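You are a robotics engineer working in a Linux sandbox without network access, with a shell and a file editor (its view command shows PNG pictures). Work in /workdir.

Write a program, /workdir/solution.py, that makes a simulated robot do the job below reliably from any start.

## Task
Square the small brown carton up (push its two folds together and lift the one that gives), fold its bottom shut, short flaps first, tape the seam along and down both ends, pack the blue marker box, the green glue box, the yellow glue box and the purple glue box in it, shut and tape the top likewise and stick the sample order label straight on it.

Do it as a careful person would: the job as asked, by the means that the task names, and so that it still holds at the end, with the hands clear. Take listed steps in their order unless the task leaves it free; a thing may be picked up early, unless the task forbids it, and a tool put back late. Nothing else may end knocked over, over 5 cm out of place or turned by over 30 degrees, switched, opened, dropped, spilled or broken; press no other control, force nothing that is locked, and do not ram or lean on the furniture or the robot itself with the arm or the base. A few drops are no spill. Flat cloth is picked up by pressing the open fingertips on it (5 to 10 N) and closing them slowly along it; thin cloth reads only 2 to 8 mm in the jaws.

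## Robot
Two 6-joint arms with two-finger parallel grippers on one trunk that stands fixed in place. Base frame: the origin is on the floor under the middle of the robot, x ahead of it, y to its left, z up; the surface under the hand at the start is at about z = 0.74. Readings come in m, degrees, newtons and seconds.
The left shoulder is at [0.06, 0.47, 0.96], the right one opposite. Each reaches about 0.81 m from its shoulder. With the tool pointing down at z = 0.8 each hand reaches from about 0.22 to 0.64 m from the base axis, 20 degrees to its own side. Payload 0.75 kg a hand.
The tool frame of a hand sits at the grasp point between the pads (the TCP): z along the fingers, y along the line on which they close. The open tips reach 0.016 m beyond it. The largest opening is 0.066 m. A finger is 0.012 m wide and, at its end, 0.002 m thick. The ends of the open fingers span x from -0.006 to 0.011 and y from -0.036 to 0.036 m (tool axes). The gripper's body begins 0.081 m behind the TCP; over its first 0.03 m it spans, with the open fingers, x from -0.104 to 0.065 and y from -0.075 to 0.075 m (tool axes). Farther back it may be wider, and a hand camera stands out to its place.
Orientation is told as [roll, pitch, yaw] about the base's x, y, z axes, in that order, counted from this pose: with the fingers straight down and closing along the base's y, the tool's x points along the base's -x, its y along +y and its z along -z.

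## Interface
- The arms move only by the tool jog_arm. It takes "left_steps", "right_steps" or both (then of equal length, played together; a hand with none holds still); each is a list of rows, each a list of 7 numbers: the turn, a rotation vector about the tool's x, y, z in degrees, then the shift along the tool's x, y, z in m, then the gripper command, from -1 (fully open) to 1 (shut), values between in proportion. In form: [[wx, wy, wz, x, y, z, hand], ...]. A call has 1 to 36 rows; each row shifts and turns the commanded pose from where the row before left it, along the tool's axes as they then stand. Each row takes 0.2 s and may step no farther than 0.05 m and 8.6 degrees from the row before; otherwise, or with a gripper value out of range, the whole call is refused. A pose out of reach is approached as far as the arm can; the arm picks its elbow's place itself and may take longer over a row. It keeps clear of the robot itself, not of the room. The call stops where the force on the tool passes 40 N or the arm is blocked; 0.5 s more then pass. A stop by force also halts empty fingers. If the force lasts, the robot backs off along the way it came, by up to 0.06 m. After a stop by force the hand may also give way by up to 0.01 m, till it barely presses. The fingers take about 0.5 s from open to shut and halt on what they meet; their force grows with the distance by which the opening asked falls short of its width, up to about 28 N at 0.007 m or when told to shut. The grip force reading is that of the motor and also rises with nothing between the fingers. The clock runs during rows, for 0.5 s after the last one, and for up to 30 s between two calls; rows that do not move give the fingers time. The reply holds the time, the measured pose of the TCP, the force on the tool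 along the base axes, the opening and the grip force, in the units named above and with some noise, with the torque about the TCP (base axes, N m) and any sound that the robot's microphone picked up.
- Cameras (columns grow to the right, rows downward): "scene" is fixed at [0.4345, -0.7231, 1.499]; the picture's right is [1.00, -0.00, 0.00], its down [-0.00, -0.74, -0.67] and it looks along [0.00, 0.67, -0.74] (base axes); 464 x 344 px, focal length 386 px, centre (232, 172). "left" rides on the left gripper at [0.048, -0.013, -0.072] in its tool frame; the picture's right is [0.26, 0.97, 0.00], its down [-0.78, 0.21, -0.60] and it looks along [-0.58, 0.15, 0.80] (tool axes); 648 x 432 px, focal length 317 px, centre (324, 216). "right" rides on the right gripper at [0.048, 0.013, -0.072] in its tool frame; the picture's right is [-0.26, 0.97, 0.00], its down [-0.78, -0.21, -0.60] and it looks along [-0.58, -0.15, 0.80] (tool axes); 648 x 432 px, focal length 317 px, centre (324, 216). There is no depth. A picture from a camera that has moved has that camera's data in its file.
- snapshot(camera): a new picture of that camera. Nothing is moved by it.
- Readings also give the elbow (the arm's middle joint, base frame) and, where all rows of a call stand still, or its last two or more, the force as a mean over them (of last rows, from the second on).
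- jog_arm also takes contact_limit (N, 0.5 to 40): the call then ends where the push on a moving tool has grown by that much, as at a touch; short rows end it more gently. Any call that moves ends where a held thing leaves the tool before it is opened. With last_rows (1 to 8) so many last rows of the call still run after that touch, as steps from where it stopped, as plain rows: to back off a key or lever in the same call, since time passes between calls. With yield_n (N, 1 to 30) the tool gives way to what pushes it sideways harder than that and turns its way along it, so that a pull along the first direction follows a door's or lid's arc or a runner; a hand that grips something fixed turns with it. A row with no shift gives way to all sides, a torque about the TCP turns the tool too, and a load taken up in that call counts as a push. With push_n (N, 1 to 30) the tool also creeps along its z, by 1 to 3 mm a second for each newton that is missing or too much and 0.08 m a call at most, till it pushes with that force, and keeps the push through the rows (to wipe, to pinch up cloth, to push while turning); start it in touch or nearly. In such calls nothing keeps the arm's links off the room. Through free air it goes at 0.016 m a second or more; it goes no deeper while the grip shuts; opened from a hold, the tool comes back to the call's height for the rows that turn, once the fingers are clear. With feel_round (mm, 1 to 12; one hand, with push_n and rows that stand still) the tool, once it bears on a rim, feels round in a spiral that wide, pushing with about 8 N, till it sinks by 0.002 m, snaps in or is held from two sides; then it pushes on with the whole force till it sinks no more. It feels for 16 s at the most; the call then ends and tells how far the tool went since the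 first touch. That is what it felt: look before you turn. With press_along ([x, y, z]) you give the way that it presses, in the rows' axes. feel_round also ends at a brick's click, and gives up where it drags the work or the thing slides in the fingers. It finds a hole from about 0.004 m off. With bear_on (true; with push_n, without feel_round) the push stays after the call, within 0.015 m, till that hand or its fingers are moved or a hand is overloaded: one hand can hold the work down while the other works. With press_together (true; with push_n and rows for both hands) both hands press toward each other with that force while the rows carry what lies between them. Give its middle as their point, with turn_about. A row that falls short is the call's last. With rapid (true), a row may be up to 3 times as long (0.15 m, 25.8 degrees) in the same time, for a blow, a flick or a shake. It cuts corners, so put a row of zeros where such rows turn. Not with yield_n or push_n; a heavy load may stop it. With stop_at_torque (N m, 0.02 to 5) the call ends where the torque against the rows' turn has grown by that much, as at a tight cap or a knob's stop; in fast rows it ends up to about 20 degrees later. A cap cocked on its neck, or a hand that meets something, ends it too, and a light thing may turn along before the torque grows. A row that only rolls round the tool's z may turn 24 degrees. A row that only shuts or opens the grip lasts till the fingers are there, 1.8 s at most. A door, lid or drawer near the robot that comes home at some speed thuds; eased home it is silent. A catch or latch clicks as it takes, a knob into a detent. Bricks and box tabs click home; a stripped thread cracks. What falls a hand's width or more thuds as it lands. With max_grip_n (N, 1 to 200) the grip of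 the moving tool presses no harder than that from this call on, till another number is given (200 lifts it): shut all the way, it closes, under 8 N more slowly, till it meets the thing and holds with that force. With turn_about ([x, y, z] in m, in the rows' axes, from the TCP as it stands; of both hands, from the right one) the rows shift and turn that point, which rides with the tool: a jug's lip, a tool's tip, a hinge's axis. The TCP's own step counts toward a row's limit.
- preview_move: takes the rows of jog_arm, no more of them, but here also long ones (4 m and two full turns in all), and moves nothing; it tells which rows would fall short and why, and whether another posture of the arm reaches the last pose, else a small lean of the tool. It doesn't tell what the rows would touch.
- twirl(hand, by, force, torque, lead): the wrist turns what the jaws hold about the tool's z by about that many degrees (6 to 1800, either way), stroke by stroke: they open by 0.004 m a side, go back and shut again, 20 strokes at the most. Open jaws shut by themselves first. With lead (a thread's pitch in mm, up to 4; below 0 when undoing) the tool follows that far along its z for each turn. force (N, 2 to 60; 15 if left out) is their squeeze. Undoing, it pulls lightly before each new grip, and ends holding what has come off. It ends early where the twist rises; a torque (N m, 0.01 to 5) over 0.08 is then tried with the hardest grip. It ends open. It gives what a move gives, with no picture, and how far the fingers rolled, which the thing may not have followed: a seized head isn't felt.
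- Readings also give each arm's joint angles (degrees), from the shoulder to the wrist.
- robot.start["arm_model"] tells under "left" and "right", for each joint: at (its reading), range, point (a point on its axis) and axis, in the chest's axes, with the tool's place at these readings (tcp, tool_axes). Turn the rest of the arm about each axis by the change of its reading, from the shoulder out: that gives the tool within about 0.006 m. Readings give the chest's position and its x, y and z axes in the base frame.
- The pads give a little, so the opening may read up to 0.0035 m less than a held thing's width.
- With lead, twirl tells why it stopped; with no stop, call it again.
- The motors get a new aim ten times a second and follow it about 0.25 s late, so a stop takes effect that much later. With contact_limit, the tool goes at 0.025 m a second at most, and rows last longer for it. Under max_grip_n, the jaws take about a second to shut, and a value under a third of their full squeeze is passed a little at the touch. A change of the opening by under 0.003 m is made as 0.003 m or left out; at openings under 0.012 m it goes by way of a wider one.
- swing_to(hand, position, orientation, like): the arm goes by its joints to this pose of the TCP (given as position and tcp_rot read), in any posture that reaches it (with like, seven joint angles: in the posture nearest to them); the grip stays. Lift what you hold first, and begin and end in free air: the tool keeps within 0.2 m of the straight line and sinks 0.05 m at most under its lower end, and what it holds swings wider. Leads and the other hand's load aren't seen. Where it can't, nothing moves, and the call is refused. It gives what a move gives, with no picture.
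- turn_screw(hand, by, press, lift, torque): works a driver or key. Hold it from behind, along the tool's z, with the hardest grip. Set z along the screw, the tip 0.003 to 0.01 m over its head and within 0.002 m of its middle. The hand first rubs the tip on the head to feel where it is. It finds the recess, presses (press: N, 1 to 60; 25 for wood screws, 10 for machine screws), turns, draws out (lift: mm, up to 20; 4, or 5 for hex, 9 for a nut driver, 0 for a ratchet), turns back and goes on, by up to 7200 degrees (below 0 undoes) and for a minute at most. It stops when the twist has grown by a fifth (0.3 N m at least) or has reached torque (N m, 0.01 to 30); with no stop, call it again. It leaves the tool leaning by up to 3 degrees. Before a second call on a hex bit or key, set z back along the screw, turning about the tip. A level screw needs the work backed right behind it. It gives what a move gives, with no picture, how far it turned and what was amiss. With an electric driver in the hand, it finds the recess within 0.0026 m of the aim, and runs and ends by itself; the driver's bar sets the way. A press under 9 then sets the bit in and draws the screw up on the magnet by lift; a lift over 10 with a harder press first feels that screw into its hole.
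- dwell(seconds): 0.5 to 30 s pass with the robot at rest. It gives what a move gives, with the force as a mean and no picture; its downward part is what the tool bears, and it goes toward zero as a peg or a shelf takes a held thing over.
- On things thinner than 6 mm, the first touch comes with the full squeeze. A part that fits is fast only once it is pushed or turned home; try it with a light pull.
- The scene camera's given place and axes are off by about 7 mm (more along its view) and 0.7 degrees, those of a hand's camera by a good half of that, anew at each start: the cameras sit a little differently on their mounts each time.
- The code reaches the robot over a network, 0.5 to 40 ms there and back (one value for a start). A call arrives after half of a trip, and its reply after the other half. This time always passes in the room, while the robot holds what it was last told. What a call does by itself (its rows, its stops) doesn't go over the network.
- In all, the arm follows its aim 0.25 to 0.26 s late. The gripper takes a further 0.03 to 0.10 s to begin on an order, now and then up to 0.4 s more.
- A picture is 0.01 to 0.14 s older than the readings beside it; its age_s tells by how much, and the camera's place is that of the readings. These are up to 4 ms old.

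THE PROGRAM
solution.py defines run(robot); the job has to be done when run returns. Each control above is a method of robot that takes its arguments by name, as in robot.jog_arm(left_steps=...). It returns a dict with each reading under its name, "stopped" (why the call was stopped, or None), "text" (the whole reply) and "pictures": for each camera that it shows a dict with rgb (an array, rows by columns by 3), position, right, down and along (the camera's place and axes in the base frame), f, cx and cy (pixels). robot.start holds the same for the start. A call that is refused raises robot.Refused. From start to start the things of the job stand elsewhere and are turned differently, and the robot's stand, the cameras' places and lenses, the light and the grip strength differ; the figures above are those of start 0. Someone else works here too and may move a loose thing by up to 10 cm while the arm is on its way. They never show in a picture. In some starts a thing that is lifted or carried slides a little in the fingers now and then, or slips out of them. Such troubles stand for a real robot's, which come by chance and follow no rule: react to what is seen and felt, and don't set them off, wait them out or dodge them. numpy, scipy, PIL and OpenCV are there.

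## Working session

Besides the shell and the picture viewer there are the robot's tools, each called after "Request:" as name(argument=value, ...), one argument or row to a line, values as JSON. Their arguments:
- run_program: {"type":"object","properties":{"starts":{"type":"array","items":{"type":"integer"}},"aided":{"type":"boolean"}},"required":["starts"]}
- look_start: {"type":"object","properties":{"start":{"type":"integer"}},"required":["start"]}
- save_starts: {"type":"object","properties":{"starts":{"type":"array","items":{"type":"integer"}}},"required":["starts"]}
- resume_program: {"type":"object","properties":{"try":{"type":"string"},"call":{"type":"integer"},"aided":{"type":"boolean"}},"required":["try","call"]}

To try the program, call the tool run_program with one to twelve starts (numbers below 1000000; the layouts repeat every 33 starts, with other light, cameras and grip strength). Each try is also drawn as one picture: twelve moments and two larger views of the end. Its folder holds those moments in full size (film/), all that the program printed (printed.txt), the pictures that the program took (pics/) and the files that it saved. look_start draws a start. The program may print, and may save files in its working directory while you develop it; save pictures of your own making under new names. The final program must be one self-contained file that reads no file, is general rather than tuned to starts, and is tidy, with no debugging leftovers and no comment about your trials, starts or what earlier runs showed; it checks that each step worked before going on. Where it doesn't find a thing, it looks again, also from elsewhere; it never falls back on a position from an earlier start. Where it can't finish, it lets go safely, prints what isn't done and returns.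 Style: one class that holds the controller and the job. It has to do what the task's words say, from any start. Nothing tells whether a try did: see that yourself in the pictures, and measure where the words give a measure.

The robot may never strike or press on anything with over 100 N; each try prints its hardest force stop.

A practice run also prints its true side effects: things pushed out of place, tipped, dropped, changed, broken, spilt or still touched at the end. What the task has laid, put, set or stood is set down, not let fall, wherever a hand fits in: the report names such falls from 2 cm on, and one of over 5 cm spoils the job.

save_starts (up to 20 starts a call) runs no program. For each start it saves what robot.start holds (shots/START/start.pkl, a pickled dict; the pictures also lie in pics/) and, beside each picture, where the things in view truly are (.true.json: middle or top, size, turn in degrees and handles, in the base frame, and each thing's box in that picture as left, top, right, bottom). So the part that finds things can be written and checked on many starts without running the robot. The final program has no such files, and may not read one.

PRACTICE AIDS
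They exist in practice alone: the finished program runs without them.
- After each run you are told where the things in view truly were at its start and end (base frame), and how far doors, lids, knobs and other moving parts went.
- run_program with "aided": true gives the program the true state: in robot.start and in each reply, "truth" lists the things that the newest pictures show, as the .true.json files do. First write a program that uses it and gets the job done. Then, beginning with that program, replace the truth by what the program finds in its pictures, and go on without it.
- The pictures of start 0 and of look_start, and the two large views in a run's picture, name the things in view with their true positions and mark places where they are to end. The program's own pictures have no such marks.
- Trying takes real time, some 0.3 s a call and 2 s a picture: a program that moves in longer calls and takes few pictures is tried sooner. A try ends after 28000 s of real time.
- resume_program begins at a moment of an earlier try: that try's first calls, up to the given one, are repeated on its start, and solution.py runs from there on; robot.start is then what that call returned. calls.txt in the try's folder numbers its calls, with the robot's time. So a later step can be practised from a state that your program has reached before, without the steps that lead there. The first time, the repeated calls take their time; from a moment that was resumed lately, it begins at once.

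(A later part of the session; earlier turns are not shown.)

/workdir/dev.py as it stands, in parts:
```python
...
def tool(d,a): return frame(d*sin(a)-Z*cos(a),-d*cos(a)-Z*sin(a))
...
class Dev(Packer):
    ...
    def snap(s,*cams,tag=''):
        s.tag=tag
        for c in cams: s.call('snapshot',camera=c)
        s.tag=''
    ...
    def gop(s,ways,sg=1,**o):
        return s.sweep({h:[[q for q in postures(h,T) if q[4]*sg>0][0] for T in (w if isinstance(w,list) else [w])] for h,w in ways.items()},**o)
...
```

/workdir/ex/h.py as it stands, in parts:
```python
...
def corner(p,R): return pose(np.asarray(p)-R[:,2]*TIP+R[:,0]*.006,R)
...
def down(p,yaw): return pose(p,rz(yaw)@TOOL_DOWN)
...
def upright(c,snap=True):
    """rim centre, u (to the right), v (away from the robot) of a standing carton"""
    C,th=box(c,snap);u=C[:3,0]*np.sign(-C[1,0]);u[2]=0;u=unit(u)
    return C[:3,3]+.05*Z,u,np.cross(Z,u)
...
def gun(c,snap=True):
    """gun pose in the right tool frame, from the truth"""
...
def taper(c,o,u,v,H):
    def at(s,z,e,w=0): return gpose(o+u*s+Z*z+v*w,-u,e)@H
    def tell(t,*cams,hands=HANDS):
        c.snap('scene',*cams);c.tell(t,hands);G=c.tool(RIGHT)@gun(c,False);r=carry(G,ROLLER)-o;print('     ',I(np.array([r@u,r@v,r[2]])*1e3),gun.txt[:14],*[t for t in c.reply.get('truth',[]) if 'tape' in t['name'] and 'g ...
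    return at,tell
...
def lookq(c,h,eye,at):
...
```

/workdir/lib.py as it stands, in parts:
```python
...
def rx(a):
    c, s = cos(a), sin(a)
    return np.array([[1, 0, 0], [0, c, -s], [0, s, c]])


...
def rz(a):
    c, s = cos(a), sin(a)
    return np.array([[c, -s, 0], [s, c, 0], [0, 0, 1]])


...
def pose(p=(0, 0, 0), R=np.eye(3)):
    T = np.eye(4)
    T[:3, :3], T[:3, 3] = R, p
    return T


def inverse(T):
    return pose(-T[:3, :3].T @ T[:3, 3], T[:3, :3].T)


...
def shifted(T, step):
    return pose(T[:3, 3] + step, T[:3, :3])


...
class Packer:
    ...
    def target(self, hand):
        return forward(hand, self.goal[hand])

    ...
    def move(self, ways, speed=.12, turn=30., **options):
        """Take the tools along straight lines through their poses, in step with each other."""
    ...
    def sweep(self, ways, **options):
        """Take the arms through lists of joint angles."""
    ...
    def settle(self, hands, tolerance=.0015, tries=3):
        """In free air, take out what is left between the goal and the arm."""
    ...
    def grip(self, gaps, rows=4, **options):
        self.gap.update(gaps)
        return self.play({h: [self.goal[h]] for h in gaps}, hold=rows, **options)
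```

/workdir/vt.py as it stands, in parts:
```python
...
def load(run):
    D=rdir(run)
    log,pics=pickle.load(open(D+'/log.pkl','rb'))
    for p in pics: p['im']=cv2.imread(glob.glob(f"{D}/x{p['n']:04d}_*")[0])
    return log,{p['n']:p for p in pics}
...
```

```bash
cd /workdir; cat src/00_head.py src/05_math.py src/10_motion.py
```

```text
"""Square up a carton, tape its bottom, pack four boxes, tape its top and label it."""
import cv2
import numpy as np
import scipy.sparse as sparse
from scipy.optimize import least_squares
from scipy.spatial.transform import Rotation

X, Y, Z = np.eye(3)
HANDS = LEFT, RIGHT = 'left', 'right'
SIDE = {LEFT: 1., RIGHT: -1.}
TABLE = .74

# The arms. Angles are in degrees, lengths in metres.
SHOULDER = {h: np.array([.06, .47 * SIDE[h], .96]) for h in HANDS}
JOINT_SIGN = {LEFT: np.array([-1., 1, 1, -1, 1, -1]), RIGHT: np.ones(6)}
JOINT_MIN = np.array([-175., -104, 2, -175, -105, -175])
JOINT_MAX = np.array([175., 70, 178, 175, 126, 175])
UPPER_ARM, FOREARM, HAND_LENGTH = np.array([.0595, 0, .3]), .3, .2
TOOL_DOWN = np.diag([-1., 1, -1])
FRICTION = np.array([.19, .98, .40, .16, .20, .20])
SAG = np.array([0, .27, .10, .45, .30, 0])
OPEN, TIP = .066, .016
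GIVE = np.array([0, .20, .25, 1., 1., 1.])


class Trouble(Exception):
    """A step did not work."""


def sin(a):
    return np.sin(np.radians(a))


def cos(a):
    return np.cos(np.radians(a))


def atan(y, x):
    return np.degrees(np.arctan2(y, x))


def wrap(a, period=360.):
    return (a + period / 2) % period - period / 2


def norm(v):
    return np.linalg.norm(v, axis=-1)


def unit(v):
    v = np.asarray(v, float)
    return v / norm(v)[..., None]


def rx(a):
    c, s = cos(a), sin(a)
    return np.array([[1, 0, 0], [0, c, -s], [0, s, c]])


def ry(a):
    c, s = cos(a), sin(a)
    return np.array([[c, 0, s], [0, 1, 0], [-s, 0, c]])


def rz(a):
    c, s = cos(a), sin(a)
    return np.array([[c, -s, 0], [s, c, 0], [0, 0, 1]])


def rot(vector):
    return Rotation.from_rotvec(vector, degrees=True).as_matrix()


def rotvec(R):
    return Rotation.from_matrix(R).as_rotvec(degrees=True)


def frame(z, x):
    """The axes whose z is given and whose x is as near as can be to the given one."""
    z = unit(z)
    x = unit(np.asarray(x, float) - z * np.dot(x, z))
    return np.column_stack([x, np.cross(z, x), z])


def pose(p=(0, 0, 0), R=np.eye(3)):
    T = np.eye(4)
    T[:3, :3], T[:3, 3] = R, p
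    return T


def inverse(T):
    return pose(-T[:3, :3].T @ T[:3, 3], T[:3, :3].T)


def carry(T, points):
    return np.asarray(points, float) @ T[:3, :3].T + T[:3, 3]


def shifted(T, step):
    return pose(T[:3, 3] + step, T[:3, :3])


def turned(T, vector, about):
    R = rot(vector)
    return pose(about - R @ about, R) @ T


def blend(A, B, t):
    return pose(A[:3, 3] + t * (B[:3, 3] - A[:3, 3]), A[:3, :3] @ rot(t * rotvec(A[:3, :3].T @ B[:3, :3])))


def apart(A, B):
    return norm(A[:3, 3] - B[:3, 3]), norm(rotvec(A[:3, :3].T @ B[:3, :3]))


def chain(hand, q):
    """The tool's pose, the joints' axes and a point on each of them."""
    q = q * JOINT_SIGN[hand]
    waist = rz(q[0])
    upper = waist @ ry(q[1])
    fore = upper @ ry(q[2])
    rolled = fore @ rz(q[3])
    tool = rolled @ ry(q[4]) @ rz(q[5])
    shoulder = SHOULDER[hand]
    elbow = shoulder + upper @ UPPER_ARM
    wrist = elbow + fore[:, 2] * FOREARM
    axes = np.array([Z, waist[:, 1], waist[:, 1], fore[:, 2], rolled[:, 1], tool[:, 2]]) * JOINT_SIGN[hand][:, None]
    return pose(wrist + tool[:, 2] * HAND_LENGTH, tool), axes, np.array([shoulder] * 2 + [elbow] + [wrist] * 3)


def forward(hand, q):
    return chain(hand, q)[0]


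def postures(hand, T, margin=0.):
    """All joint angles, with the elbow up, that put the tool at T."""
    wrist = T[:3, 3] - T[:3, 2] * HAND_LENGTH - SHOULDER[hand]
    upper, offset = norm(UPPER_ARM), atan(UPPER_ARM[0], UPPER_ARM[2])
    c = (wrist @ wrist - upper ** 2 - FOREARM ** 2) / (2 * upper * FOREARM)
    if abs(c) > cos(2 * margin):
        return []
    bend = np.degrees(np.arccos(c))
    q1, q3 = atan(wrist[1], wrist[0]), bend + offset
    q2 = atan(norm(wrist[:2]), wrist[2]) - atan(FOREARM * sin(bend), upper + FOREARM * c) - offset
    M = (rz(q1) @ ry(q2 + q3)).T @ T[:3, :3]
    q5 = np.degrees(np.arccos(np.clip(M[2, 2], -1, 1)))
    both = [np.array([q1, q2, q3, atan(s * M[1, 2], s * M[0, 2]), s * q5, atan(s * M[2, 1], -s * M[2, 0])])
            * JOINT_SIGN[hand] for s in (1, -1)]
    return [q for q in both if np.all(q >= JOINT_MIN + margin) and np.all(q <= JOINT_MAX - margin)]


def nearest_posture(hand, T, q, margin=0.):
    return min(postures(hand, T, margin), key=lambda p: np.abs(p - q).sum(), default=None)


class Packer:
    """The controller and the job."""

    def __init__(self, robot):
        self.robot = robot
        self.reply = robot.start
        self.zero = {h: np.zeros(6) for h in HANDS}
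        self.aim = {h: self.read(h) for h in HANDS}
        self.goal = {h: self.joints(h) for h in HANDS}
        self.lead = {h: np.zeros(6) for h in HANDS}
        self.trim = {h: np.zeros(6) for h in HANDS}
        self.gap = {h: OPEN for h in HANDS}
        self.load = {h: (0., np.zeros(3)) for h in HANDS}

    # ---- Readings and motion

    def call(self, name, **arguments):
        reply = getattr(self.robot, name)(**arguments)
        if 'left_position' in reply:
            self.reply = reply
        return reply

    def read(self, hand):
        R = Rotation.from_euler('xyz', self.reply[hand + '_tcp_rot'], degrees=True).as_matrix() @ TOOL_DOWN
        return pose(self.reply[hand + '_position'], R)

    def joints(self, hand):
        return np.delete(self.reply[hand + '_joint angles'], 2) + self.zero[hand]

    def tool(self, hand):
        """Where the tool truly is."""
        q = self.joints(hand)
        return forward(hand, q) @ inverse(forward(hand, q - self.zero[hand])) @ self.read(hand)

    def target(self, hand):
        return forward(hand, self.goal[hand])

    def force(self, hand):
        return np.array(self.reply[hand + '_ft_force'])

    def opening(self, hand):
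        return self.reply[hand + '_finger_gap']

    def command(self, hand):
        """The pose to ask for so that the arm gets to its goal despite friction, sag and its zero errors."""
        T, axes, origins = chain(hand, self.goal[hand])
        mass, centre = self.load[hand]
        arms = origins[3] + .08 * T[:3, 2] - origins, carry(T, centre) - origins
        own, held = (np.sum(axes * np.cross(arm, -9.81 * Z), axis=1) for arm in arms)
        q = self.goal[hand] - self.zero[hand] + FRICTION * self.lead[hand] + self.trim[hand]
        return forward(hand, np.clip(q - SAG * own - GIVE * mass * held, JOINT_MIN + .1, JOINT_MAX - .1))

    def play(self, paths, hold=1, gaps=None, **options):
        """Follow lists of joint angles, one for each row. Returns why the robot stopped, or None."""
        count = max(len(p) for p in paths.values()) + hold
        gaps = {h: (self.gap[h], (gaps or {}).get(h, self.gap[h])) for h in paths}
        for first in range(0, count, 36):
            steps = {}
            for hand, path in paths.items():
                rows = steps[hand + '_steps'] = []
                for k in range(first, min(first + 36, count)):
                    q = path[min(k, len(path) - 1)]
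                    step, self.goal[hand] = q - self.goal[hand], q
                    self.gap[hand] = float(np.interp(k + 1, [0, len(path)], gaps[hand]))
                    self.lead[hand] = np.clip(self.lead[hand] + step / .06, -1, 1)
                    self.trim[hand] = self.trim[hand] * np.exp(-np.abs(step).max() / 15)
                    aim = self.command(hand)
                    far, turn = apart(self.aim[hand], aim)
                    aim = blend(self.aim[hand], aim, 1 / max(1, far / .0495, turn / 8.5))
                    row, self.aim[hand] = inverse(self.aim[hand]) @ aim, aim
                    rows.append([*rotvec(row[:3, :3]).tolist(), *row[:3, 3].tolist(), 1 - 2 * self.gap[hand] / OPEN])
            stopped = self.call('jog_arm', **steps, **options)['stopped']
            if stopped:
                for hand in paths:
                    self.adopt(hand)
                return stopped
        return None

    def adopt(self, hand):
        self.goal[hand], self.lead[hand], self.trim[hand] = self.joints(hand), np.zeros(6), np.zeros(6)
        self.aim[hand] = self.command(hand)

    def move(self, ways, speed=.12, turn=30., **options):
        """Take the tools along straight lines through their poses, in step with each other."""
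        ways = {h: [self.target(h)] + (way if isinstance(way, list) else [way]) for h, way in ways.items()}
        paths = {h: [self.goal[h]] for h in ways}
        for leg in range(1, max(len(way) for way in ways.values())):
            ends = {h: (way[min(leg - 1, len(way) - 1)], way[min(leg, len(way) - 1)]) for h, way in ways.items()}
            seconds = max(max(far / speed, angle / turn) for far, angle in (apart(*e) for e in ends.values()))
            rows = max(1, int(np.ceil(seconds / .2 - 1e-6)))
            for hand, path in paths.items():
                for k in range(1, rows + 1):
                    q = nearest_posture(hand, blend(*ends[hand], k / rows), path[-1])
                    if q is None or np.abs(q - path[-1]).max() > 40:
                        raise Trouble(f'the {hand} arm cannot follow its way')
                    path.append(q)
        return self.play({h: path[1:] for h, path in paths.items()}, **options)

    def sweep(self, ways, **options):
        """Take the arms through lists of joint angles."""
        paths = {}
        for hand, way in ways.items():
            paths[hand], start = [], self.goal[hand]
            for end in way:
                marks = [forward(hand, q) for q in np.linspace(start, end, 9)]
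                far, angle = np.max([apart(a, b) for a, b in zip(marks, marks[1:])], axis=0) * 8
                rows = int(max(far / .04, angle / 7.5, np.abs(end - start).max() / 9)) + 1
                paths[hand] += list(np.linspace(start, end, rows + 1)[1:])
                start = end
        return self.play(paths, **options)

    def settle(self, hands, tolerance=.0015, tries=3):
        """In free air, take out what is left between the goal and the arm."""
        for _ in range(tries):
            off = [h for h in hands if apart(self.tool(h), self.target(h))[0] > tolerance]
            if not off:
                return
            for hand in off:
                q = nearest_posture(hand, self.tool(hand), self.goal[hand])
                error = self.goal[hand] - (self.joints(hand) if q is None or abs(q[4]) < 15 else q)
                wrong = np.abs(error) > tolerance * np.array([45, 45, 60, 100, 100, 200])
                behind = np.sign(error) == np.sign(self.lead[hand])
                self.trim[hand] = self.trim[hand] + wrong * error * np.where(behind, 1, .5)
                self.lead[hand] = np.where(wrong, np.sign(error), self.lead[hand])
            self.play({h: [self.goal[h]] for h in off})

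    def anchor(self, hand):
        """In free air, make the robot's commanded pose known again."""
        aim = self.command(hand)
        angles = Rotation.from_matrix(aim[:3, :3] @ TOOL_DOWN).as_euler('xyz', degrees=True)
        like = np.insert(self.goal[hand] - self.zero[hand], 2, 0)
        self.call('swing_to', hand=hand, position=aim[:3, 3].tolist(), orientation=angles.tolist(), like=like.tolist())
        self.aim[hand] = aim

    def grip(self, gaps, rows=4, **options):
        self.gap.update(gaps)
        return self.play({h: [self.goal[h]] for h in gaps}, hold=rows, **options)
```

```bash
cd /workdir; cat dev.py ex/h.py mk.py dry.py go.sh
```

```text
import pickle
np.set_printoptions(precision=3,suppress=True,linewidth=200)
_out=open('out.txt','w')
def print(*a): _out.write(' '.join(str(x) for x in a)+'\n');_out.flush()
def I(v): return '('+','.join(str(int(round(x))) for x in v)+')'
def tool(d,a): return frame(d*sin(a)-Z*cos(a),-d*cos(a)-Z*sin(a))
def tips(p,R): return pose(np.asarray(p)-R[:,2]*TIP,R)
class Dev(Packer):
    def __init__(s,robot,state=None):
        s.n=0;s.log=[];s.pics=[];s.T={};s.tag=''
        Packer.__init__(s,robot)
        if state: s.__dict__.update(state)
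        for t in robot.start.get('truth',[]): s.T[t['name']]=t
    def call(s,name,**a):
        r=Packer.call(s,name,**a);s.n+=1
        for t in r.get('truth',[]): s.T[t['name']]=t
        rd={k:v for k,v in s.reply.items() if k not in('pictures','text')}
        s.log.append(dict(n=s.n,kind=name,aim=dict(s.aim),goal=dict(s.goal),lead=dict(s.lead),trim=dict(s.trim),r=rd,st=pickle.dumps({k:v for k,v in s.__dict__.items() if k not in('robot','reply','log','pics') and not k.startswith('big')})))
        if name=='snapshot':
            c=a['camera'];p=r['pictures'][c]
            cv2.imwrite(f'x{s.n:04d}_{c}_{s.tag}.png',p['rgb'][:,:,::-1])
            s.pics.append(dict(n=s.n,c=c,tag=s.tag,cam={k:v for k,v in p.items() if k!='rgb'},r=rd,truth=r.get('truth'),zero=dict(s.zero),mount=dict(getattr(s,'mount',{}))))
        if r.get('stopped'): print('STOP',s.n,r['stopped'][:200])
        extra=[l[:200] for l in r.get('text','').split('\n') if not l.startswith(('left_','right_','time','chest','truth','stopped','left joints','right joints','stops so far')) and l.strip() and (name!='snapshot' or 'heard' in l)]
        if extra and not r.get('stopped'): print(s.n,extra)
        return r
    def snap(s,*cams,tag=''):
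        s.tag=tag
        for c in cams: s.call('snapshot',camera=c)
        s.tag=''
    def cstr(s):
        o=''
        for t in sorted(s.reply.get('truth',[]),key=lambda t:t['name']):
            n=t['name']
            if n=='small brown carton': o=f"B{I(np.array(t['centre'])*1e3)} y{t['yaw']:.0f} t{t['tilt']} "+o
            elif 'now' in t and (abs(t['now'])>1.5) and 'back wall' not in n and 'right wall' not in n: o+=''.join(w[0] for w in n.split()[3:] if w!='flap').upper()+f"{t['now']:.0f} "
        return o
    def tell(s,tag='',hands=HANDS):
        o=f'[{s.n}] {tag} '
        for h in hands: o+=f"{h[0].upper()}{I(s.tool(h)[:3,3]*1e3)} e{I((s.tool(h)-s.target(h))[:3,3]*1e3)} F{I(s.force(h))} g{s.opening(h)*1e3:.0f}| "
        print(o+s.cstr())
    def part(s,n): return s.T['small brown carton '+n]
    def mark(s,name):
        st={k:v for k,v in s.__dict__.items() if k not in('robot','reply','log','pics')}
        pickle.dump(st,open(f'state_{name}.pkl','wb'));print('MARK',name,s.n)
    def goto(s,ways,**o):
        return s.sweep({h:[nearest_posture(h,T,s.goal[h]) for T in (w if isinstance(w,list) else [w])] for h,w in ways.items()},**o)
    def gop(s,ways,sg=1,**o):
        return s.sweep({h:[[q for q in postures(h,T) if q[4]*sg>0][0] for T in (w if isinstance(w,list) else [w])] for h,w in ways.items()},**o)
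def run(robot):
    c=Dev(robot,STATE)
    try: job(c)
    except Exception:
        import traceback;print(traceback.format_exc()[-900:])
    finally: pickle.dump((c.log,c.pics),open('log.pkl','wb'))
def boot26(c):
    c.zero={LEFT:np.array([1.2,.65,-.64,-4.02,.79,.34]),RIGHT:np.array([.92,.75,-.53,-2.2,-.06,2.63])}
    for h in HANDS: c.goal[h]=c.joints(h);c.anchor(h)
def cart(c,snap=True):
    """front wall centre, axes u (along front wall), v (into carton), w (towards the top), angle"""
    if snap: c.snap('scene')
    T={t['name'][19:]:t for t in c.reply['truth'] if t['name'].startswith('small brown carton')}
    w=-unit(np.mean([T[n]['axis'] for n in('left wall','back wall') if n in T] or [c.part('left wall')['axis']],0))
    u=np.mean([s*np.array(T[n+' flap']['axis']) for n,s in(('front top',1),('front bottom',-1),('back top',-1),('back bottom',1)) if n+' flap' in T],0)
    u=unit(u-w*(u@w))
    th=T['left wall']['now'] if 'left wall' in T else T['right wall']['now'] if 'right wall' in T else 180-T['back wall']['now']
    return np.array(T['']['centre'] if '' in T else c.T['small brown carton']['centre']),u,np.cross(u,w),w,th
def corner(p,R): return pose(np.asarray(p)-R[:,2]*TIP+R[:,0]*.006,R)
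def cornerof(T): return carry(T,[-.006,0,TIP])
def vee(C,e,m,r,th,depth,gap=OPEN,flip=1):
    """corner C, top wall direction e, its outward normal m"""
    d=sin(r)*e-cos(r)*m;n=-cos(r)*e-sin(r)*m
    a=min(gap/cos(r),gap*(cos(r)+sin(r)/np.tan(np.radians(th))))
    B=C+a*e+gap*n;B=B-d*max(0,(B-C)@d-depth)
    return tips(B-n*gap/2,frame(d,flip*np.cross(n,d)))
def diamond(mid,u,up,th,rl,rr,depth,over):
    L,W=.245,.175
    D=np.sqrt(L*L+W*W+2*L*W*cos(th))-over;al=atan(L*sin(th),W+L*cos(th));be=th-al
    return {LEFT:vee(mid-u*D/2,u*cos(al)+up*sin(al),-u*sin(al)+up*cos(al),rl,th,depth,flip=FL),RIGHT:vee(mid+u*D/2,-u*cos(be)+up*sin(be),u*sin(be)+up*cos(be),rr,th,depth,flip=FR)}
FL,FR=1,-1
def down(p,yaw): return pose(p,rz(yaw)@TOOL_DOWN)
def movebox(c,name,to,yaw2):
    t=c.T[name];p=np.array(t['centre']);y=wrap(t['yaw'],180);p[2]=.74+.022
    c.goto({LEFT:down(p+.1*Z,y)});c.settle([LEFT]);c.move({LEFT:down(p,y)},speed=.1);c.grip({LEFT:0},rows=6,max_grip_n=10);c.tell('grip',[LEFT])
    q=np.array([*to,p[2]+.001]);c.move({LEFT:[down(p+.08*Z,y),down(q+.08*Z,yaw2),down(q,yaw2)]},speed=.15,turn=40);c.grip({LEFT:OPEN});c.move({LEFT:down(q+.1*Z,yaw2)},speed=.2)
def hook(p,u,tilt,along,gap=OPEN):
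    """lower pad touches p, `along` from its tip; tool points along -u and down"""
    d=-u*sin(tilt)-Z*cos(tilt);n=-u*cos(tilt)+Z*sin(tilt)
    return tips(p+d*along+n*gap/2,frame(d,np.cross(n,d)))
HL,HW=.1233,.0883
def box(c,snap=True):
    """carton frame: centre of tube, x along the front wall, z bottom->top"""
    o,u,v,w,th=cart(c,snap)
    T={t['name'][19:]:t for t in c.reply['truth'] if t['name'].startswith('small brown carton')}
    W={n:np.array(T[n+' wall']['centre']) for n in('left','right','back') if n+' wall' in T}
    v=np.cross(w,u)*-1
    if 'back' in W and '' in T: p=(W['back']+o)/2
    elif 'left' in W and 'right' in W: p=(W['left']+W['right'])/2
    else:
        e=u*cos(th)+v*sin(th)
        p=o+.0868*e if '' in T else W['back']-.0868*e if 'back' in W else W['left']+.1215*u if 'left' in W else W['right']-.1215*u
    return pose(p,frame(w,u)),th
def clamp(C,off,e,over,g=35):
    """both hands on the end walls; off, e in carton axes"""
    out={}
    for h,s in((LEFT,-1),(RIGHT,1)):
        s=s*np.sign(-C[1,0]);e_=unit(e)
        R=frame(-s*X*cos(g)-e_*sin(g),-e_*cos(g)+s*X*sin(g))
        out[h]=C@corner(s*(HL-over)*X+np.array(off),R)
    return out
def seq(ways): return {h:[w[h] for w in ways] for h in ways[0]}
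def pinch(C,g,end=-1,off=0.,back=0.,inset=.012):
    """both hands on the short flaps at the given end; g: tool leans from the tube axis towards the carton's +y"""
    out={}
    for h,s in((LEFT,-1),(RIGHT,1)):
        s=s*np.sign(-C[1,0]);sy=pinch.sy
        d=-end*Z*cos(g)+sy*Y*sin(g);x=sy*Y*cos(g)+end*Z*sin(g)
        out[h]=C@pose(s*.1215*X+end*(.129-inset)*Z+sy*off*Y-back*d,frame(d,x))
    return out
pinch.sy=1
def upright(c,snap=True):
    """rim centre, u (to the right), v (away from the robot) of a standing carton"""
    C,th=box(c,snap);u=C[:3,0]*np.sign(-C[1,0]);u[2]=0;u=unit(u)
    return C[:3,3]+.05*Z,u,np.cross(Z,u)
def short(o,u,a,tilt,r=.06):
    return {h:corner(o+s*u*(.1215-r*sin(a)+.002*cos(a))+Z*(r*cos(a)+.002*sin(a)),tool(-s*u,tilt)) for h,s in((LEFT,-1),(RIGHT,1))}
def longf(o,u,v,a,r=.066,tilt=35,st=.03):
    k=np.clip((a-40)/40,0,1)
    return {h:tips(o+s*v*(.0865-r*sin(a)+.006*cos(a))+Z*(r*cos(a)+.010*sin(a))+s*u*st*k,tool(-s*u,tilt)) for h,s in((LEFT,-1),(RIGHT,1))}
ROLLER=np.array([.1415,-.0505,0])
def gun(c,snap=True):
    """gun pose in the right tool frame, from the truth"""
    if snap: c.snap(RIGHT)
    if DRY(c): gun.txt='';return inverse(ggrasp(56))
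    t=c.T['blue tape gun'];T=c.tool(RIGHT);y=T[:3,1]*gun.sy
    d=np.array(t['centre'])-t['handles'][0];x=unit(d-y*(d@y));G=pose(t['centre'],np.c_[x,y,np.cross(x,y)])
    tw=np.degrees(np.arcsin(d@y/norm(d))-np.arcsin(.017/norm(d)))
    G=G@pose(R=rz(tw));H=inverse(T)@G
    gun.txt=f"phi {atan(H[2,0],-H[0,0]):.0f} tw {tw:.0f} tcp in gun {I(inverse(H)[:3,3]*1e3)} roller {I(carry(G,ROLLER)*1e3)} tq {c.reply['right_wrist_torque']}"
    return H
gun.sy=1
def long2(o,v,a,tilt=35,r=.066,hs=((LEFT,1),(RIGHT,-1))):
    return {h:corner(o+s*v*(.0865-r*sin(a)+.002*cos(a))+Z*(r*cos(a)+.002*sin(a)+.002),tool(-s*v,tilt)) for h,s in hs}
def ggrasp(phi=48,x=-.055,z=-.003): return pose([x,-.017,z],frame(X*sin(phi)-Z*cos(phi),X*cos(phi)+Z*sin(phi)))
def gpose(p,t,e):
    """gun pose with its roller at p, travelling along t, handle raised by e"""
    x=-(t*cos(e)+Z*sin(e));y=-t*sin(e)+Z*cos(e);R=np.c_[x,y,np.cross(x,y)]
    return pose(p-R@ROLLER,R)
gun.sy=-1
def DRY(c): return type(c.robot).__name__=='R'
def taper(c,o,u,v,H):
    def at(s,z,e,w=0): return gpose(o+u*s+Z*z+v*w,-u,e)@H
    def tell(t,*cams,hands=HANDS):
        c.snap('scene',*cams);c.tell(t,hands);G=c.tool(RIGHT)@gun(c,False);r=carry(G,ROLLER)-o;print('     ',I(np.array([r@u,r@v,r[2]])*1e3),gun.txt[:14],*[t for t in c.reply.get('truth',[]) if 'tape' in t['name'] and 'gun' not in t['name']])
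    return at,tell
CAM={LEFT:pose([.048,-.013,-.072],np.array([[.26,.97,0],[-.78,.21,-.6],[-.58,.15,.8]]).T),RIGHT:pose([.048,.013,-.072],np.array([[-.26,.97,0],[-.78,-.21,-.6],[-.58,-.15,.8]]).T)}
def lookq(c,h,eye,at):
    best=None
    for r in range(0,360,15):
        R=frame(np.array(at)-eye,Z)@rz(r);T=pose(eye,R)@inverse(pose(CAM[h][:3,3],frame(CAM[h][:3,2],CAM[h][:3,0])))
        for q in postures(h,T,3):
            k=np.abs(q-c.goal[h]).sum()
            if best is None or k<best[0]: best=k,q
    return best[1]
import sys,pickle,base64,glob
src=''.join(open(f).read() for f in sorted(glob.glob('/workdir/src/[0-8]*.py')))
if sys.argv[1]=='final':
    open('/workdir/solution.py','w').write(src+open('/workdir/src/99_run.py').read());sys.exit()
if sys.argv[1]=='lib':
    open('/workdir/lib.py','w').write(src);sys.exit()
st='STATE=None\n'
if len(sys.argv)>2 and ':' in sys.argv[2]:
    r,n=sys.argv[2].split(':');d=glob.glob(f'/workdir/runs/{r}*')[0]
    e=[e for e in pickle.load(open(d+'/log.pkl','rb'))[0] if e['n']==int(n)][0]
    if 'st' in e: b=e['st']
    else:
        x=pickle.load(open(glob.glob('/workdir/runs/026*/state_square.pkl')[0],'rb'));x.update({k:e[k] for k in('n','aim','goal','lead','trim')});x['gap']={h:e['r'][h+'_finger_gap'] for h in x['gap']};b=pickle.dumps(x)
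    st='import base64\nSTATE=pickle.loads(base64.b64decode(%r))\n'%base64.b64encode(b);print('resume',d,n,e['kind'])
elif len(sys.argv)>2:
    f=glob.glob(sys.argv[2])[0]
    st='import base64\nSTATE=pickle.loads(base64.b64decode(%r))\n'%base64.b64encode(open(f,'rb').read())
    print('resume',f,'at call',pickle.load(open(f,'rb'))['n'])
open('/workdir/solution.py','w').write(src+open('/workdir/dev.py').read()+st+open('/workdir/ex/h.py').read()+open(sys.argv[1]).read())
"""dry.py RUN:CALL : runs solution.py against a kinematic stand-in, with the truth frozen as at that call"""
import sys,pickle,glob,os,numpy as np
r,n=sys.argv[1].split(':');d=glob.glob(f'/workdir/runs/{r}*')[0]
log=[e for e in pickle.load(open(d+'/log.pkl','rb'))[0] if e['n']<=int(n)]
os.makedirs('/tmp/dry',exist_ok=True);os.chdir('/tmp/dry')
S={};exec(compile(open('/workdir/solution.py').read(),'solution.py','exec'),S)
T={}
for f in glob.glob('/workdir/shots/%s/pics/*.true.json'%d.split('start')[-1]):
    for t in __import__('json').load(open(f))['things']: T[t['name']]=t
T.update((S['STATE'] or {}).get('T',{}))
for e in log:
    for t in e['r'].get('truth',[]): T[t['name']]=t
T.setdefault('blue tape gun',dict(name='blue tape gun',centre=[.55,-.5,.769],yaw=0,handles=[[.455,-.517,.769]]))
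class R:
    Refused=Exception
    start=dict(log[-1]['r'],truth=list(T.values()),stopped=None)
    def rep(s,**k):
        c=S['CC'];o=dict(s.start)
        for h in S['HANDS']:
            q=c.goal[h]-c.zero[h];M=S['forward'](h,q)
            o[h+'_position']=M[:3,3];o[h+'_tcp_rot']=S['Rotation'].from_matrix(M[:3,:3]@S['TOOL_DOWN']).as_euler('xyz',degrees=True);o[h+'_joint angles']=np.insert(q,2,0)
        return o
    jog_arm=swing_to=dwell=rep
    def snapshot(s,camera): return dict(s.rep(),pictures={camera:dict(rgb=np.zeros((4,4,3),np.uint8))})
j=S['job']
def job(c): S['CC']=c;j(c)
S['job']=job;S['run'](R())
t=open('out.txt').read()
print(t[t.index('Traceback'):] if 'Traceback' in t else t[-700:] if 'Trouble' in t else 'dry ok')
if 'Trouble' in t or 'Error' in t: print('last:',[l[:80] for l in t.split('\n') if l.startswith('[')][-1:])
#!/bin/bash
cd /workdir; python3 mk.py ex/$1.py $2 && python3 dry.py $2
```

```bash
cd /workdir; for f in a12 c1 c3 c5 c6 c7 c8 c9; do echo "#### $f"; cat ex/$f.py; done; cat runs/046_start26/out.txt
```

```text
#### a12
def job(c):
    boot26(c);c.snap('scene');movebox(c,'yellow glue box',(.40,.44),-60)
    o,u,v,w,th=cart(c);o[2]=.74
    zr=.0065;TR=18
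    RL=tool(u,17);RR=tool(-u,TR)
    def flat(dl,d,z,zl=.004): return {LEFT:corner(o-(.121+dl)*u+zl*Z,RL),RIGHT:corner(o+(.291+d)*u+z*Z,RR)}
    c.goto(flat(.012,.012,.08,.08));c.move(flat(.012,.012,zr+.008,.012),speed=.08);c.move(flat(.012,.012,zr),speed=.03);c.move(flat(.004,.004,zr),speed=.03);c.tell('near');c.settle(HANDS,.0007);c.tell(f'down {zr}')
    c.move(flat(-.004,.0,zr),speed=.03);c.move(flat(-.004,-.012,zr),speed=.03);c.tell('push')
    F=o-.121*u+.0035*Z
    def D(): return norm(cornerof(c.tool(LEFT))-cornerof(c.tool(RIGHT)))
    for el,over,t in ((4,.016,22),(9,.022,30),(12,.027,35),(14,.034,35),(16,.042,35)):
        RR=tool(-u,t)
        c.move({RIGHT:corner(F+(.412-over)*(u*cos(el)+Z*sin(el)),RR)},speed=.04);c.tell(f'el {el} over {over} D {D()*1e3:.0f}')
        if D()<.395: break
    if cart(c)[4]<10: return
    H=o+.12*u+.0035*Z
    def arc(th,press,t=30): return corner(H+(.168-press)*(u*cos(th)+Z*sin(th)),tool(-u,t))
    c.move({RIGHT:[arc(t,.008) for t in(45,55,65,75,82)],LEFT:[corner(o-.121*u+(.001+.012*sin(tl))*Z,tool(u,tl)) for tl in(25,35,42,45,45)]},speed=.05);c.snap('scene',RIGHT);c.tell('open')
    c.move({LEFT:[shifted(c.target(LEFT),-.12*u+.08*Z),shifted(c.target(LEFT),-.16*u+.2*Z)]},speed=.15);c.snap('scene');c.tell('left off');c.mark('hooked')
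    def top(th,z): return tips(H+.17*(u*cos(th)+Z*sin(th))+(.0035+z)*Z-.18*u,tool(u,15))
    c.move({RIGHT:[arc(t,.007,25) for t in(90,100,110,118)],LEFT:top(118,.08)},speed=.1);c.snap('scene');c.tell('over')
    c.move({LEFT:top(118,.0)},speed=.08);c.tell('touch')
    c.move({LEFT:top(130,-.002)},speed=.05);c.snap('scene');c.tell('130')
    c.move({RIGHT:shifted(c.target(RIGHT),.2*u+.08*Z),LEFT:[top(t,0) for t in(140,150,160,170,177)]},speed=.08);c.snap('scene');c.tell('flat');c.mark('flat')
    c.move({LEFT:[top(t,0) for t in(170,160,150,140,130,120,110,100)]+[top(100,.06)]},speed=.08);c.snap('scene');c.tell('free')
    c.call('dwell',seconds=10);c.snap('scene');c.tell('later');c.mark('square')
#### c1
def job(c):
    c.anchor(LEFT);c.anchor(RIGHT)
    C,th=box(c);print(C,th)
    G=27
    c.gap={h:.04 for h in HANDS}
    P=pinch(C,G,back=.07)
    c.gop({h:[shifted(P[h],.25*Z),shifted(P[h],.16*Z),shifted(P[h],.08*Z),P[h]] for h in HANDS});c.settle(HANDS);c.tell('pre');c.snap('scene',LEFT,RIGHT)
    print([I(c.goal[h]) for h in HANDS])
    c.move(pinch(C,G),speed=.06);c.settle(HANDS);c.tell('in');c.grip({h:0 for h in HANDS},rows=5,max_grip_n=200);c.tell('grip');c.snap('scene')
    A=carry(C,[0,0,-.117]);u=C[:3,0];yaw=atan(u[1],u[0])+90
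    B=np.array([.385,0,0])
    def at(a,clear):
        t=a/90;p=A*(1-t)+B*t;p[2]=.74+.254*sin(a)+.0883*cos(a)+clear
        R=rz(-yaw*t)@rot(-u*a)@C[:3,:3]
        return pose(p+R[:,2]*.117,R)
    for aa in((0,15,30),(45,60),(75,90)):
        c.move(seq([pinch(at(a,.02),G) for a in aa]),speed=.1);c.snap('scene');c.tell(f'roll {aa}')
    c.move(pinch(at(90,.0),G),speed=.04);c.snap('scene');c.tell('down')
    print([I(c.goal[h]) for h in HANDS])
    c.grip({h:.03 for h in HANDS});c.move(pinch(at(90,0),G,back=.05),speed=.1);c.snap('scene');c.tell('free')
    c.goto({LEFT:down((.36,.25,1.05),0),RIGHT:down((.36,-.25,1.05),0)});c.snap('scene',LEFT,RIGHT);c.tell('end');c.mark('up')
#### c3
def job(c):
    o,u,v=upright(c);print(o,u,v)
    def at(x,z,gap=OPEN): return {h:tips(o+s*u*(.1215-x+gap/2)-.02*v+Z*z,frame(-Z,-v)) for h,s in((LEFT,-1),(RIGHT,1))}
    c.move(at(.015,.095,.03));c.move(at(-.02,.095),gaps={h:OPEN for h in HANDS});c.move(at(-.02,.06));c.settle(HANDS);c.tell('pre')
    c.move(seq([at(.055*sin(a),.055*cos(a)+.004) for a in(0,20,40,60,80)]+[at(.052,-.024)]),speed=.06);c.snap('scene');c.tell('down')
    c.move(at(.005,-.024,.008),gaps={h:.008 for h in HANDS},speed=.02,hold=3);c.snap('scene');c.tell('pinch 8')
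    c.grip({h:0 for h in HANDS});c.snap('scene');c.tell('pinch')
    c.move(at(.052,-.024),gaps={h:OPEN for h in HANDS},speed=.03);c.move(at(.052,.10));c.snap('scene');c.tell('free')
    c.gap={h:0 for h in HANDS}
    o0=o;o=o+.02*u;P=longf(o,u,v,-15)
    c.move({h:[shifted(P[h],.04*Z),P[h]] for h in HANDS});c.settle(HANDS);c.snap('scene');c.tell('pre')
    for aa in((0,15,30),(45,60),(75,90),(96,)):
        c.move(seq([longf(o,u,v,a) for a in aa]),speed=.05);c.snap('scene');c.tell(f'long {aa}')
    c.move(seq([longf(o,u,v,a) for a in(80,60,40,20)]),speed=.08);c.snap('scene');c.tell('free')
    c.gap={h:OPEN for h in HANDS}
    H=lambda z:tips(o0-.075*u+z*Z,tool(u,25))
    c.move({LEFT:[shifted(c.target(LEFT),.05*Z),H(.11)],RIGHT:[shifted(c.target(RIGHT),.05*Z+.1*u),down((.4,-.45,1.0),0)]});c.settle([LEFT])
    for z in(.04,.015,.0,-.006):
        c.move({LEFT:H(z)},speed=.05);c.snap('scene');c.tell(f'hold {z}',[LEFT])
    c.snap(LEFT,RIGHT);t=c.T['blue tape gun'];print(t)
    G=pose(t['centre'],rz(t['yaw']));yaw=t['yaw']
    P=down(carry(G,[-.055,-.017,0]),yaw);P[2,3]=.763
    c.goto({RIGHT:shifted(P,.1*Z)});c.settle([RIGHT]);c.snap(RIGHT);c.move({RIGHT:P},speed=.08);c.settle([RIGHT]);c.grip({RIGHT:0},rows=5,max_grip_n=200);c.tell('gun',[RIGHT]);gun(c);print(gun.txt)
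#### c5
def job(c):
    o,u,v=upright(c)
    P={h:c.target(h) for h in HANDS};c.grip({h:0 for h in HANDS})
    sp=lambda a,z:{h:shifted(turned(P[h],a*Z,o),z*Z+a/65*np.array([-.01,.005,0])) for h in HANDS}
    c.move(seq([sp(0,.01),sp(20,.01),sp(45,.01),sp(65,.01),sp(65,0.002)]),speed=.08);c.snap('scene');c.tell('spun')
    o,u,v=upright(c,False) if not DRY(c) else (o+[-.01,.005,0],rz(65)@u,rz(65)@v)
    def at(x,z,gap=OPEN,t=0): return {h:tips(o+s*u*(.1215-x+gap/2)-.02*v+Z*z,frame(-Z*cos(t)+v*sin(t)*s,-v)) for h,s in((LEFT,-1),(RIGHT,1))}
    c.move(at(.052,-.024),gaps={h:OPEN for h in HANDS},speed=.03);c.move(seq([at(.052,.02,t=10),at(-.02,.03,t=20),at(-.02,.12,t=40)]));c.snap('scene');c.tell('free')
    o,u,v=upright(c,False) if not DRY(c) else (o,u,v)
    P=long2(o,v,-15,25);P={h:shifted(P[h],.06*Z) for h in P}
    c.gop(P);c.move(long2(o,v,-15,20));c.settle(HANDS);c.snap('scene');c.tell('pre')
    tl=lambda a:np.interp(a,[0,70],[20,48])
    c.move(seq([long2(o,v,a,tl(a),.062) for a in (0,15,30,45,60,75,92)]),speed=.05);c.call('dwell',seconds=4)
    c.move(seq([long2(o,v,a,tl(a),.062) for a in(75,50,30)]),speed=.08);c.snap('scene');c.tell('free')
    o,u,v=upright(c,False) if not DRY(c) else (o,u,v)
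    Hd=lambda z:tips(o-.06*u+z*Z,tool(u,30))
    c.move({h:shifted(c.target(h),.05*Z-SIDE[h]*-.04*v) for h in HANDS})
    c.gop({RIGHT:down((.4,-.45,1.0),0)});c.gop({LEFT:Hd(.10)});c.settle([LEFT])
    c.move({LEFT:Hd(-.002)},speed=.05);c.snap('scene',LEFT,RIGHT);c.tell('hold',[LEFT])
    t=c.T['blue tape gun'];G=pose(t['centre'],rz(t['yaw']));H=ggrasp();c.gap[RIGHT]=.05
    c.gop({RIGHT:[shifted(G@H,.15*Z),shifted(G@H,.06*Z)]});c.settle([RIGHT]);c.snap(RIGHT);c.move({RIGHT:G@H},speed=.06);c.settle([RIGHT]);c.tell('at',[RIGHT]);c.grip({RIGHT:0},rows=5,max_grip_n=200);c.tell('gun',[RIGHT]);gun(c);print(gun.txt)
    c.load[RIGHT]=(.4,carry(inverse(H),[.02,0,0]))
    c.move({RIGHT:shifted(G@H,.08*Z)},speed=.05);c.snap('scene');c.tell('lift',[RIGHT]);gun(c);print(gun.txt)
    c.gop({RIGHT:[shifted(G@pose(R=rx(15))@H,[-.05,.02,.22]),gpose(o+u*.17+Z*.03-.1*v,-u,75)@H]});c.snap('scene');c.tell('near',[RIGHT]);H=inverse(gun(c));print(gun.txt)
    c.move({RIGHT:[gpose(o+u*.165-Z*.01,-u,78)@H,gpose(o+u*.15-Z*.05,-u,88)@H]},speed=.08);c.settle([RIGHT]);c.snap('scene',LEFT);c.tell('prestart');gun(c);print(gun.txt,o,u)
#### c6
def job(c):
    o,u,v=upright(c);o[2]=.9285;H=inverse(gun(c));at,tell=taper(c,o,u,v,H)
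    c.move({RIGHT:at(.145,-.045,86)},speed=.05);c.settle([RIGHT])
    c.move({RIGHT:at(.128,-.045,86)},speed=.03);tell('press')
    c.move({RIGHT:[at(.128,-.02,84),at(.128,.0,79)]},speed=.03);tell('up')
    c.move({RIGHT:[at(.126,.012,75),at(.118,.018,72)]},speed=.03);tell('corner',LEFT)
    c.move({RIGHT:[at(.10,.012,70),at(.07,.004,68)]},speed=.04);tell('top',LEFT)
    c.move({RIGHT:at(.02,.004,70)},speed=.04);tell('top',LEFT)
    c.move({RIGHT:at(.0,.03,70)},speed=.04);tell('lift',LEFT)
#### c7
def job(c):
    o,u,v=upright(c);o[2]=.9285;H=inverse(gun(c));at,tell=taper(c,o,u,v,H)
    S=lambda z:corner(o+.06*v+.04*u+z*Z,tool(-v,40))
    c.move({LEFT:[shifted(c.target(LEFT),.04*Z),shifted(c.target(LEFT),.05*Z+.12*v),S(.05)]})
    c.move({LEFT:S(-.008)},speed=.04);c.tell('hold')
    c.move({RIGHT:[at(-.06,.004,60),at(-.118,.004,50)]},speed=.05);tell('edge',hands=[RIGHT])
    c.move({RIGHT:[at(-.130,.002,46),at(-.134,-.01,42)]},speed=.03);tell('corner',hands=[RIGHT])
    c.move({RIGHT:[at(-.128,-.02,38),at(-.126,-.055,35)]},speed=.03);tell('down',hands=[RIGHT])
    for s in(.15,.17,.19,.22):
        c.move({RIGHT:at(-s,-.055,40+(s-.15)*300)},speed=.04);tell(f'off {s}',hands=[RIGHT])
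    c.move({LEFT:S(.08),RIGHT:[at(-.22,.06,60),at(-.05,.06,60,-.25)]});c.snap('scene')
    c.sweep({LEFT:[lookq(c,LEFT,o-.22*u+.1*v+.16*Z,o-.1*u)]});c.snap(LEFT)
    c.sweep({LEFT:[lookq(c,LEFT,o+.2*u+.22*v+.12*Z,o+.1*u)]});c.snap(LEFT)
#### c8
def job(c):
    o,u,v=upright(c);o[2]=.9285;H=inverse(gun(c));at,tell=taper(c,o,u,v,H)
    c.move({LEFT:shifted(c.target(LEFT),.08*Z+.05*v),RIGHT:[at(-.2,.0,55,-.06),at(-.17,.04,55,-.14),at(.0,.05,60,-.2)]});c.snap('scene')
    G=pose([.534,-.532,.769],rz(2))
    c.gop({RIGHT:[shifted(G@pose(R=rx(15))@H,[-.05,.02,.22]),shifted(G@H,.08*Z)]});c.move({RIGHT:shifted(G@H,.012*Z)});c.tell('low',[RIGHT]);c.move({RIGHT:shifted(G@H,-.001*Z)},speed=.03);c.tell('put',[RIGHT])
    c.load[RIGHT]=(0,np.zeros(3));c.grip({RIGHT:.05});c.move({RIGHT:shifted(G@H,.1*Z)});c.snap(RIGHT);print(c.T['blue tape gun'])
    c.gop({RIGHT:down((.4,-.4,1.05),0)})
    c.sweep({LEFT:[lookq(c,LEFT,o-.22*u+.1*v+.16*Z,o-.1*u)]});c.snap(LEFT)
    c.gop({LEFT:down((.36,.3,1.05),0)})
    c.sweep({RIGHT:[lookq(c,RIGHT,o+.22*u-.2*v+.12*Z,o+.1*u)]});c.snap(RIGHT)
    c.gop({RIGHT:down((.36,-.3,1.05),0)});c.snap('scene')
#### c9
def job(c):
    o,u,v=upright(c);o[2]=.9285;H=inverse(gun(c));at,tell=taper(c,o,u,v,H)
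    for e,p in((35,.016),(26,.016),(35,.026)):
        c.move({RIGHT:at(-.15,-.005,e)},speed=.08)
        c.move({RIGHT:at(-.135+p,-.005,e)},speed=.04)
        c.move({RIGHT:at(-.135+p,-.065,e)},speed=.04);tell(f'wall {e} {p}')
        c.move({RIGHT:at(-.2,-.055,45)},speed=.08)
155 ['heard: rip']
[157] wall 35 0.016 L(447,44,945) e(1,-3,16) F(0,0,17) g66| R(130,107,1001) e(-8,2,-2) F(-5,2,-2) g22| BB90 BT-3 FB91 LB105 LW88 
      (-135,0,-75) phi 125 tw -3 
161 ['heard: rip']
[162] wall 26 0.016 L(447,44,945) e(1,-3,16) F(-1,0,15) g66| R(111,115,978) e(-10,1,-1) F(-4,2,-2) g22| BB90 BT-3 FB91 LB105 LW88 
      (-134,0,-76) phi 125 tw -3 
165 ['heard: rip']
166 ['heard: rip']
[167] wall 35 0.026 L(448,44,945) e(1,-3,16) F(0,0,17) g66| R(137,102,1001) e(-11,2,-2) F(-6,3,-1) g23| BB90 BT-2 FB91 LB105 LW88 
      (-134,1,-82) phi 124 tw -6 
```

View /workdir/start0/pics/000_scene.png

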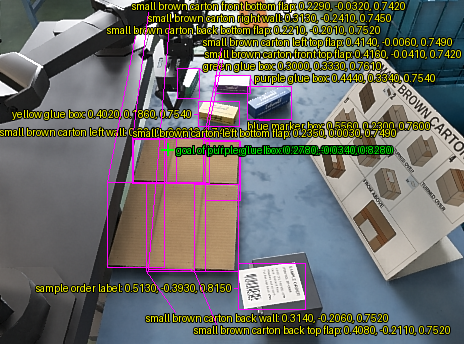

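```bash
cd /workdir; cat > ex/d1.py <<'EOF'
def job(c):
    o,u,v=upright(c);o[2]=.9285;H=inverse(gun(c));at,tell=taper(c,o,u,v,H)
    c.move({LEFT:shifted(c.target(LEFT),-.007*Z)},speed=.04)
    c.move({RIGHT:at(.145,-.05,86)},speed=.05);c.settle([RIGHT]);tell('pre')
    c.move({RIGHT:at(.119,-.05,86)},speed=.03);tell('press')
    c.move({RIGHT:[at(.119,-.02,84),at(.121,.0,79)]},speed=.03);tell('up')
    c.move({RIGHT:[at(.124,.012,75),at(.118,.018,72)]},speed=.03);tell('corner')
    c.move({RIGHT:[at(.10,.012,70),at(.07,.004,68),at(.02,.004,70)]},speed=.04);tell('top')
    S=lambda z:corner(o+.06*v+.04*u+z*Z,tool(-v,40))
    c.move({LEFT:[shifted(c.target(LEFT),.045*Z),shifted(c.target(LEFT),.055*Z+.12*v),S(.05)]})
    c.move({LEFT:S(-.008)},speed=.04);c.tell('hold')
    c.move({RIGHT:[at(-.06,.004,60),at(-.118,.004,50)]},speed=.05);tell('edge',hands=[RIGHT])
    c.move({RIGHT:[at(-.130,.002,46),at(-.130,-.006,42)]},speed=.03);tell('corner',hands=[RIGHT])
    c.move({RIGHT:[at(-.119,-.012,38),at(-.119,-.05,35)]},speed=.03);tell('down',hands=[RIGHT])
    c.move({RIGHT:at(-.21,-.05,55)},speed=.04);tell(f'off',hands=[RIGHT])
    c.move({LEFT:S(.08),RIGHT:[at(-.2,.0,55,-.06),at(-.17,.04,55,-.14),at(.0,.05,60,-.2)]});c.snap('scene')
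    G=pose([.534,-.532,.769],rz(2))
    c.gop({RIGHT:[shifted(G@pose(R=rx(15))@H,[-.05,.02,.22]),shifted(G@H,.08*Z)]});c.move({RIGHT:shifted(G@H,.012*Z)});c.move({RIGHT:shifted(G@H,-.001*Z)},speed=.03);c.tell('put',[RIGHT])
    c.load[RIGHT]=(0,np.zeros(3));c.grip({RIGHT:.05});c.move({RIGHT:shifted(G@H,.1*Z)})
    c.gop({RIGHT:down((.4,-.4,1.05),0)})
    c.sweep({LEFT:[lookq(c,LEFT,o-.22*u+.1*v+.16*Z,o-.1*u)]});c.snap(LEFT)
    c.gop({LEFT:down((.36,.3,1.05),0)})
    c.sweep({RIGHT:[lookq(c,RIGHT,o+.22*u-.2*v+.12*Z,o+.1*u)]});c.snap(RIGHT)
    c.gop({RIGHT:down((.36,-.3,1.05),0)});c.snap('scene')
EOF
./go.sh d1 039:117
```

```text
resume /workdir/runs/039_start26 117 snapshot
dry ok
```

Request:
resume_program(
  try="runs/039_start26",
  call=117,
  aided=true,
)

```text
start 26: the program ran to its end; ended at 259 s after 39 calls; force stops 0; side effects: none; picture: runs/047_start26/film.png
truly, at the start (base frame, m): small brown carton middle [0.478, -0.049, 0.742], turned -84.0 degrees; blue marker box middle [0.68, 0.209, 0.76], turned -24.0 degrees; small brown carton inside top [0.433, -0.054, 0.828], turned -84.0 degrees; green glue box middle [0.718, 0.331, 0.761], turned 36.0 degrees; yellow glue box middle [0.544, 0.165, 0.754], turned -94.0 degrees; purple glue box middle [0.562, 0.355, 0.754], turned -4.0 degrees; sample order label middle [0.636, -0.388, 0.815], turned -79.0 degrees; small brown carton left bottom flap middle [0.385, -0.024, 0.749], turned to 0.0 degrees (shut 90.0, open 0.0); small brown carton front bottom flap middle [0.385, -0.059, 0.742], turned to 0.0 degrees (shut 90.0, open 0.0); small brown carton back bottom flap middle [0.402, -0.228, 0.752], turned to 0.0 degrees (shut 90.0, open 0.0); small brown carton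 left wall middle [0.474, -0.015, 0.749], turned to 2.0 degrees (shut 90.0, open 0.0); small brown carton back wall middle [0.496, -0.218, 0.752], turned to 178.0 degrees (shut 90.0, open 0.0); small brown carton left top flap middle [0.564, -0.005, 0.749], turned to 0.0 degrees (shut 90.0, open 0.0); small brown carton front top flap middle [0.571, -0.04, 0.742], turned to 0.0 degrees (shut 90.0, open 0.0); small brown carton back top flap middle [0.589, -0.209, 0.752], turned to 0.0 degrees (shut 90.0, open 0.0)
truly, at the end (base frame, m): small brown carton middle [0.347, -0.065, 0.876], turned -26.0 degrees; blue marker box middle [0.68, 0.209, 0.76], turned -24.0 degrees; small brown carton inside top [0.385, 0.013, 0.921], turned -26.0 degrees; green glue box middle [0.718, 0.331, 0.761], turned 36.0 degrees; yellow glue box middle [0.399, 0.435, 0.754], turned 119.0 degrees; purple glue box middle [0.562, 0.355, 0.754], turned -4.0 degrees; sample order label middle [0.636, -0.388, 0.815], turned -79.0 degrees; small brown carton back wall middle [0.428, 0.089, 0.876], turned to 92.3 degrees (shut 90.0, open 0.0); small brown carton back bottom flap middle [0.41, 0.05, 0.927], turned to 90.5 degrees (shut 90.0, open 0.0); small brown carton left bottom flap middle [0.315, 0.045, 0.912], turned to 105.1 degrees (shut 90.0, open 0.0); small brown carton front bottom flap middle [0.366, -0.026, 0.927], turned to 90.6 degrees (shut 90.0, open 0.0); small brown carton left wall middle [0.278, 0.065, 0.876], turned to 87.7 degrees (shut 90.0, open 0.0); small brown carton right bottom flap middle [0.46, -0.021, 0.916], turned to 99.1 degrees (shut 90.0, open 0.0); small brown carton right wall middle [0.497, -0.041, 0.876], turned to 87.7 degrees (shut 90.0, open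 0.0); small brown carton back top flap middle [0.428, 0.089, 0.783], turned to -0.3 degrees (shut 90.0, open 0.0); small brown carton front top flap middle [0.347, -0.064, 0.783], turned to 1.1 degrees (shut 90.0, open 0.0)
truly, parts that move: small brown carton left bottom flap turns from 90 (shut) to 0 (open) degrees: 0 at the start, 0 to 105.1 on the way, 105.1 at the end; small brown carton front bottom flap turns from 90 (shut) to 0 (open) degrees: 0 at the start, 0 to 90.6 on the way, 90.6 at the end; small brown carton back bottom flap turns from 90 (shut) to 0 (open) degrees: 0 at the start, 0 to 90.5 on the way, 90.5 at the end; small brown carton left wall turns from 90 (shut) to 0 (open) degrees: 2 at the start, 2 to 87.7 on the way, 87.7 at the end; small brown carton back wall turns from 90 (shut) to 0 (open) degrees: 178 at the start, 92.3 to 178 on the way, 92.3 at the end; small brown carton left top flap turns from 90 (shut) to 0 (open) degrees: 0 at the start, 0 to 0 on the way, 0 at the end; small brown carton front top flap turns from 90 (shut) to 0 (open) degrees: 0 at the start, 0 to 1.1 on the way, 1.1 at the end; small brown carton back top flap turns from 90 (shut) to 0 (open) degrees: 0 at the start, -3.5 to 0.3 on the way, -0.3 at the end
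```

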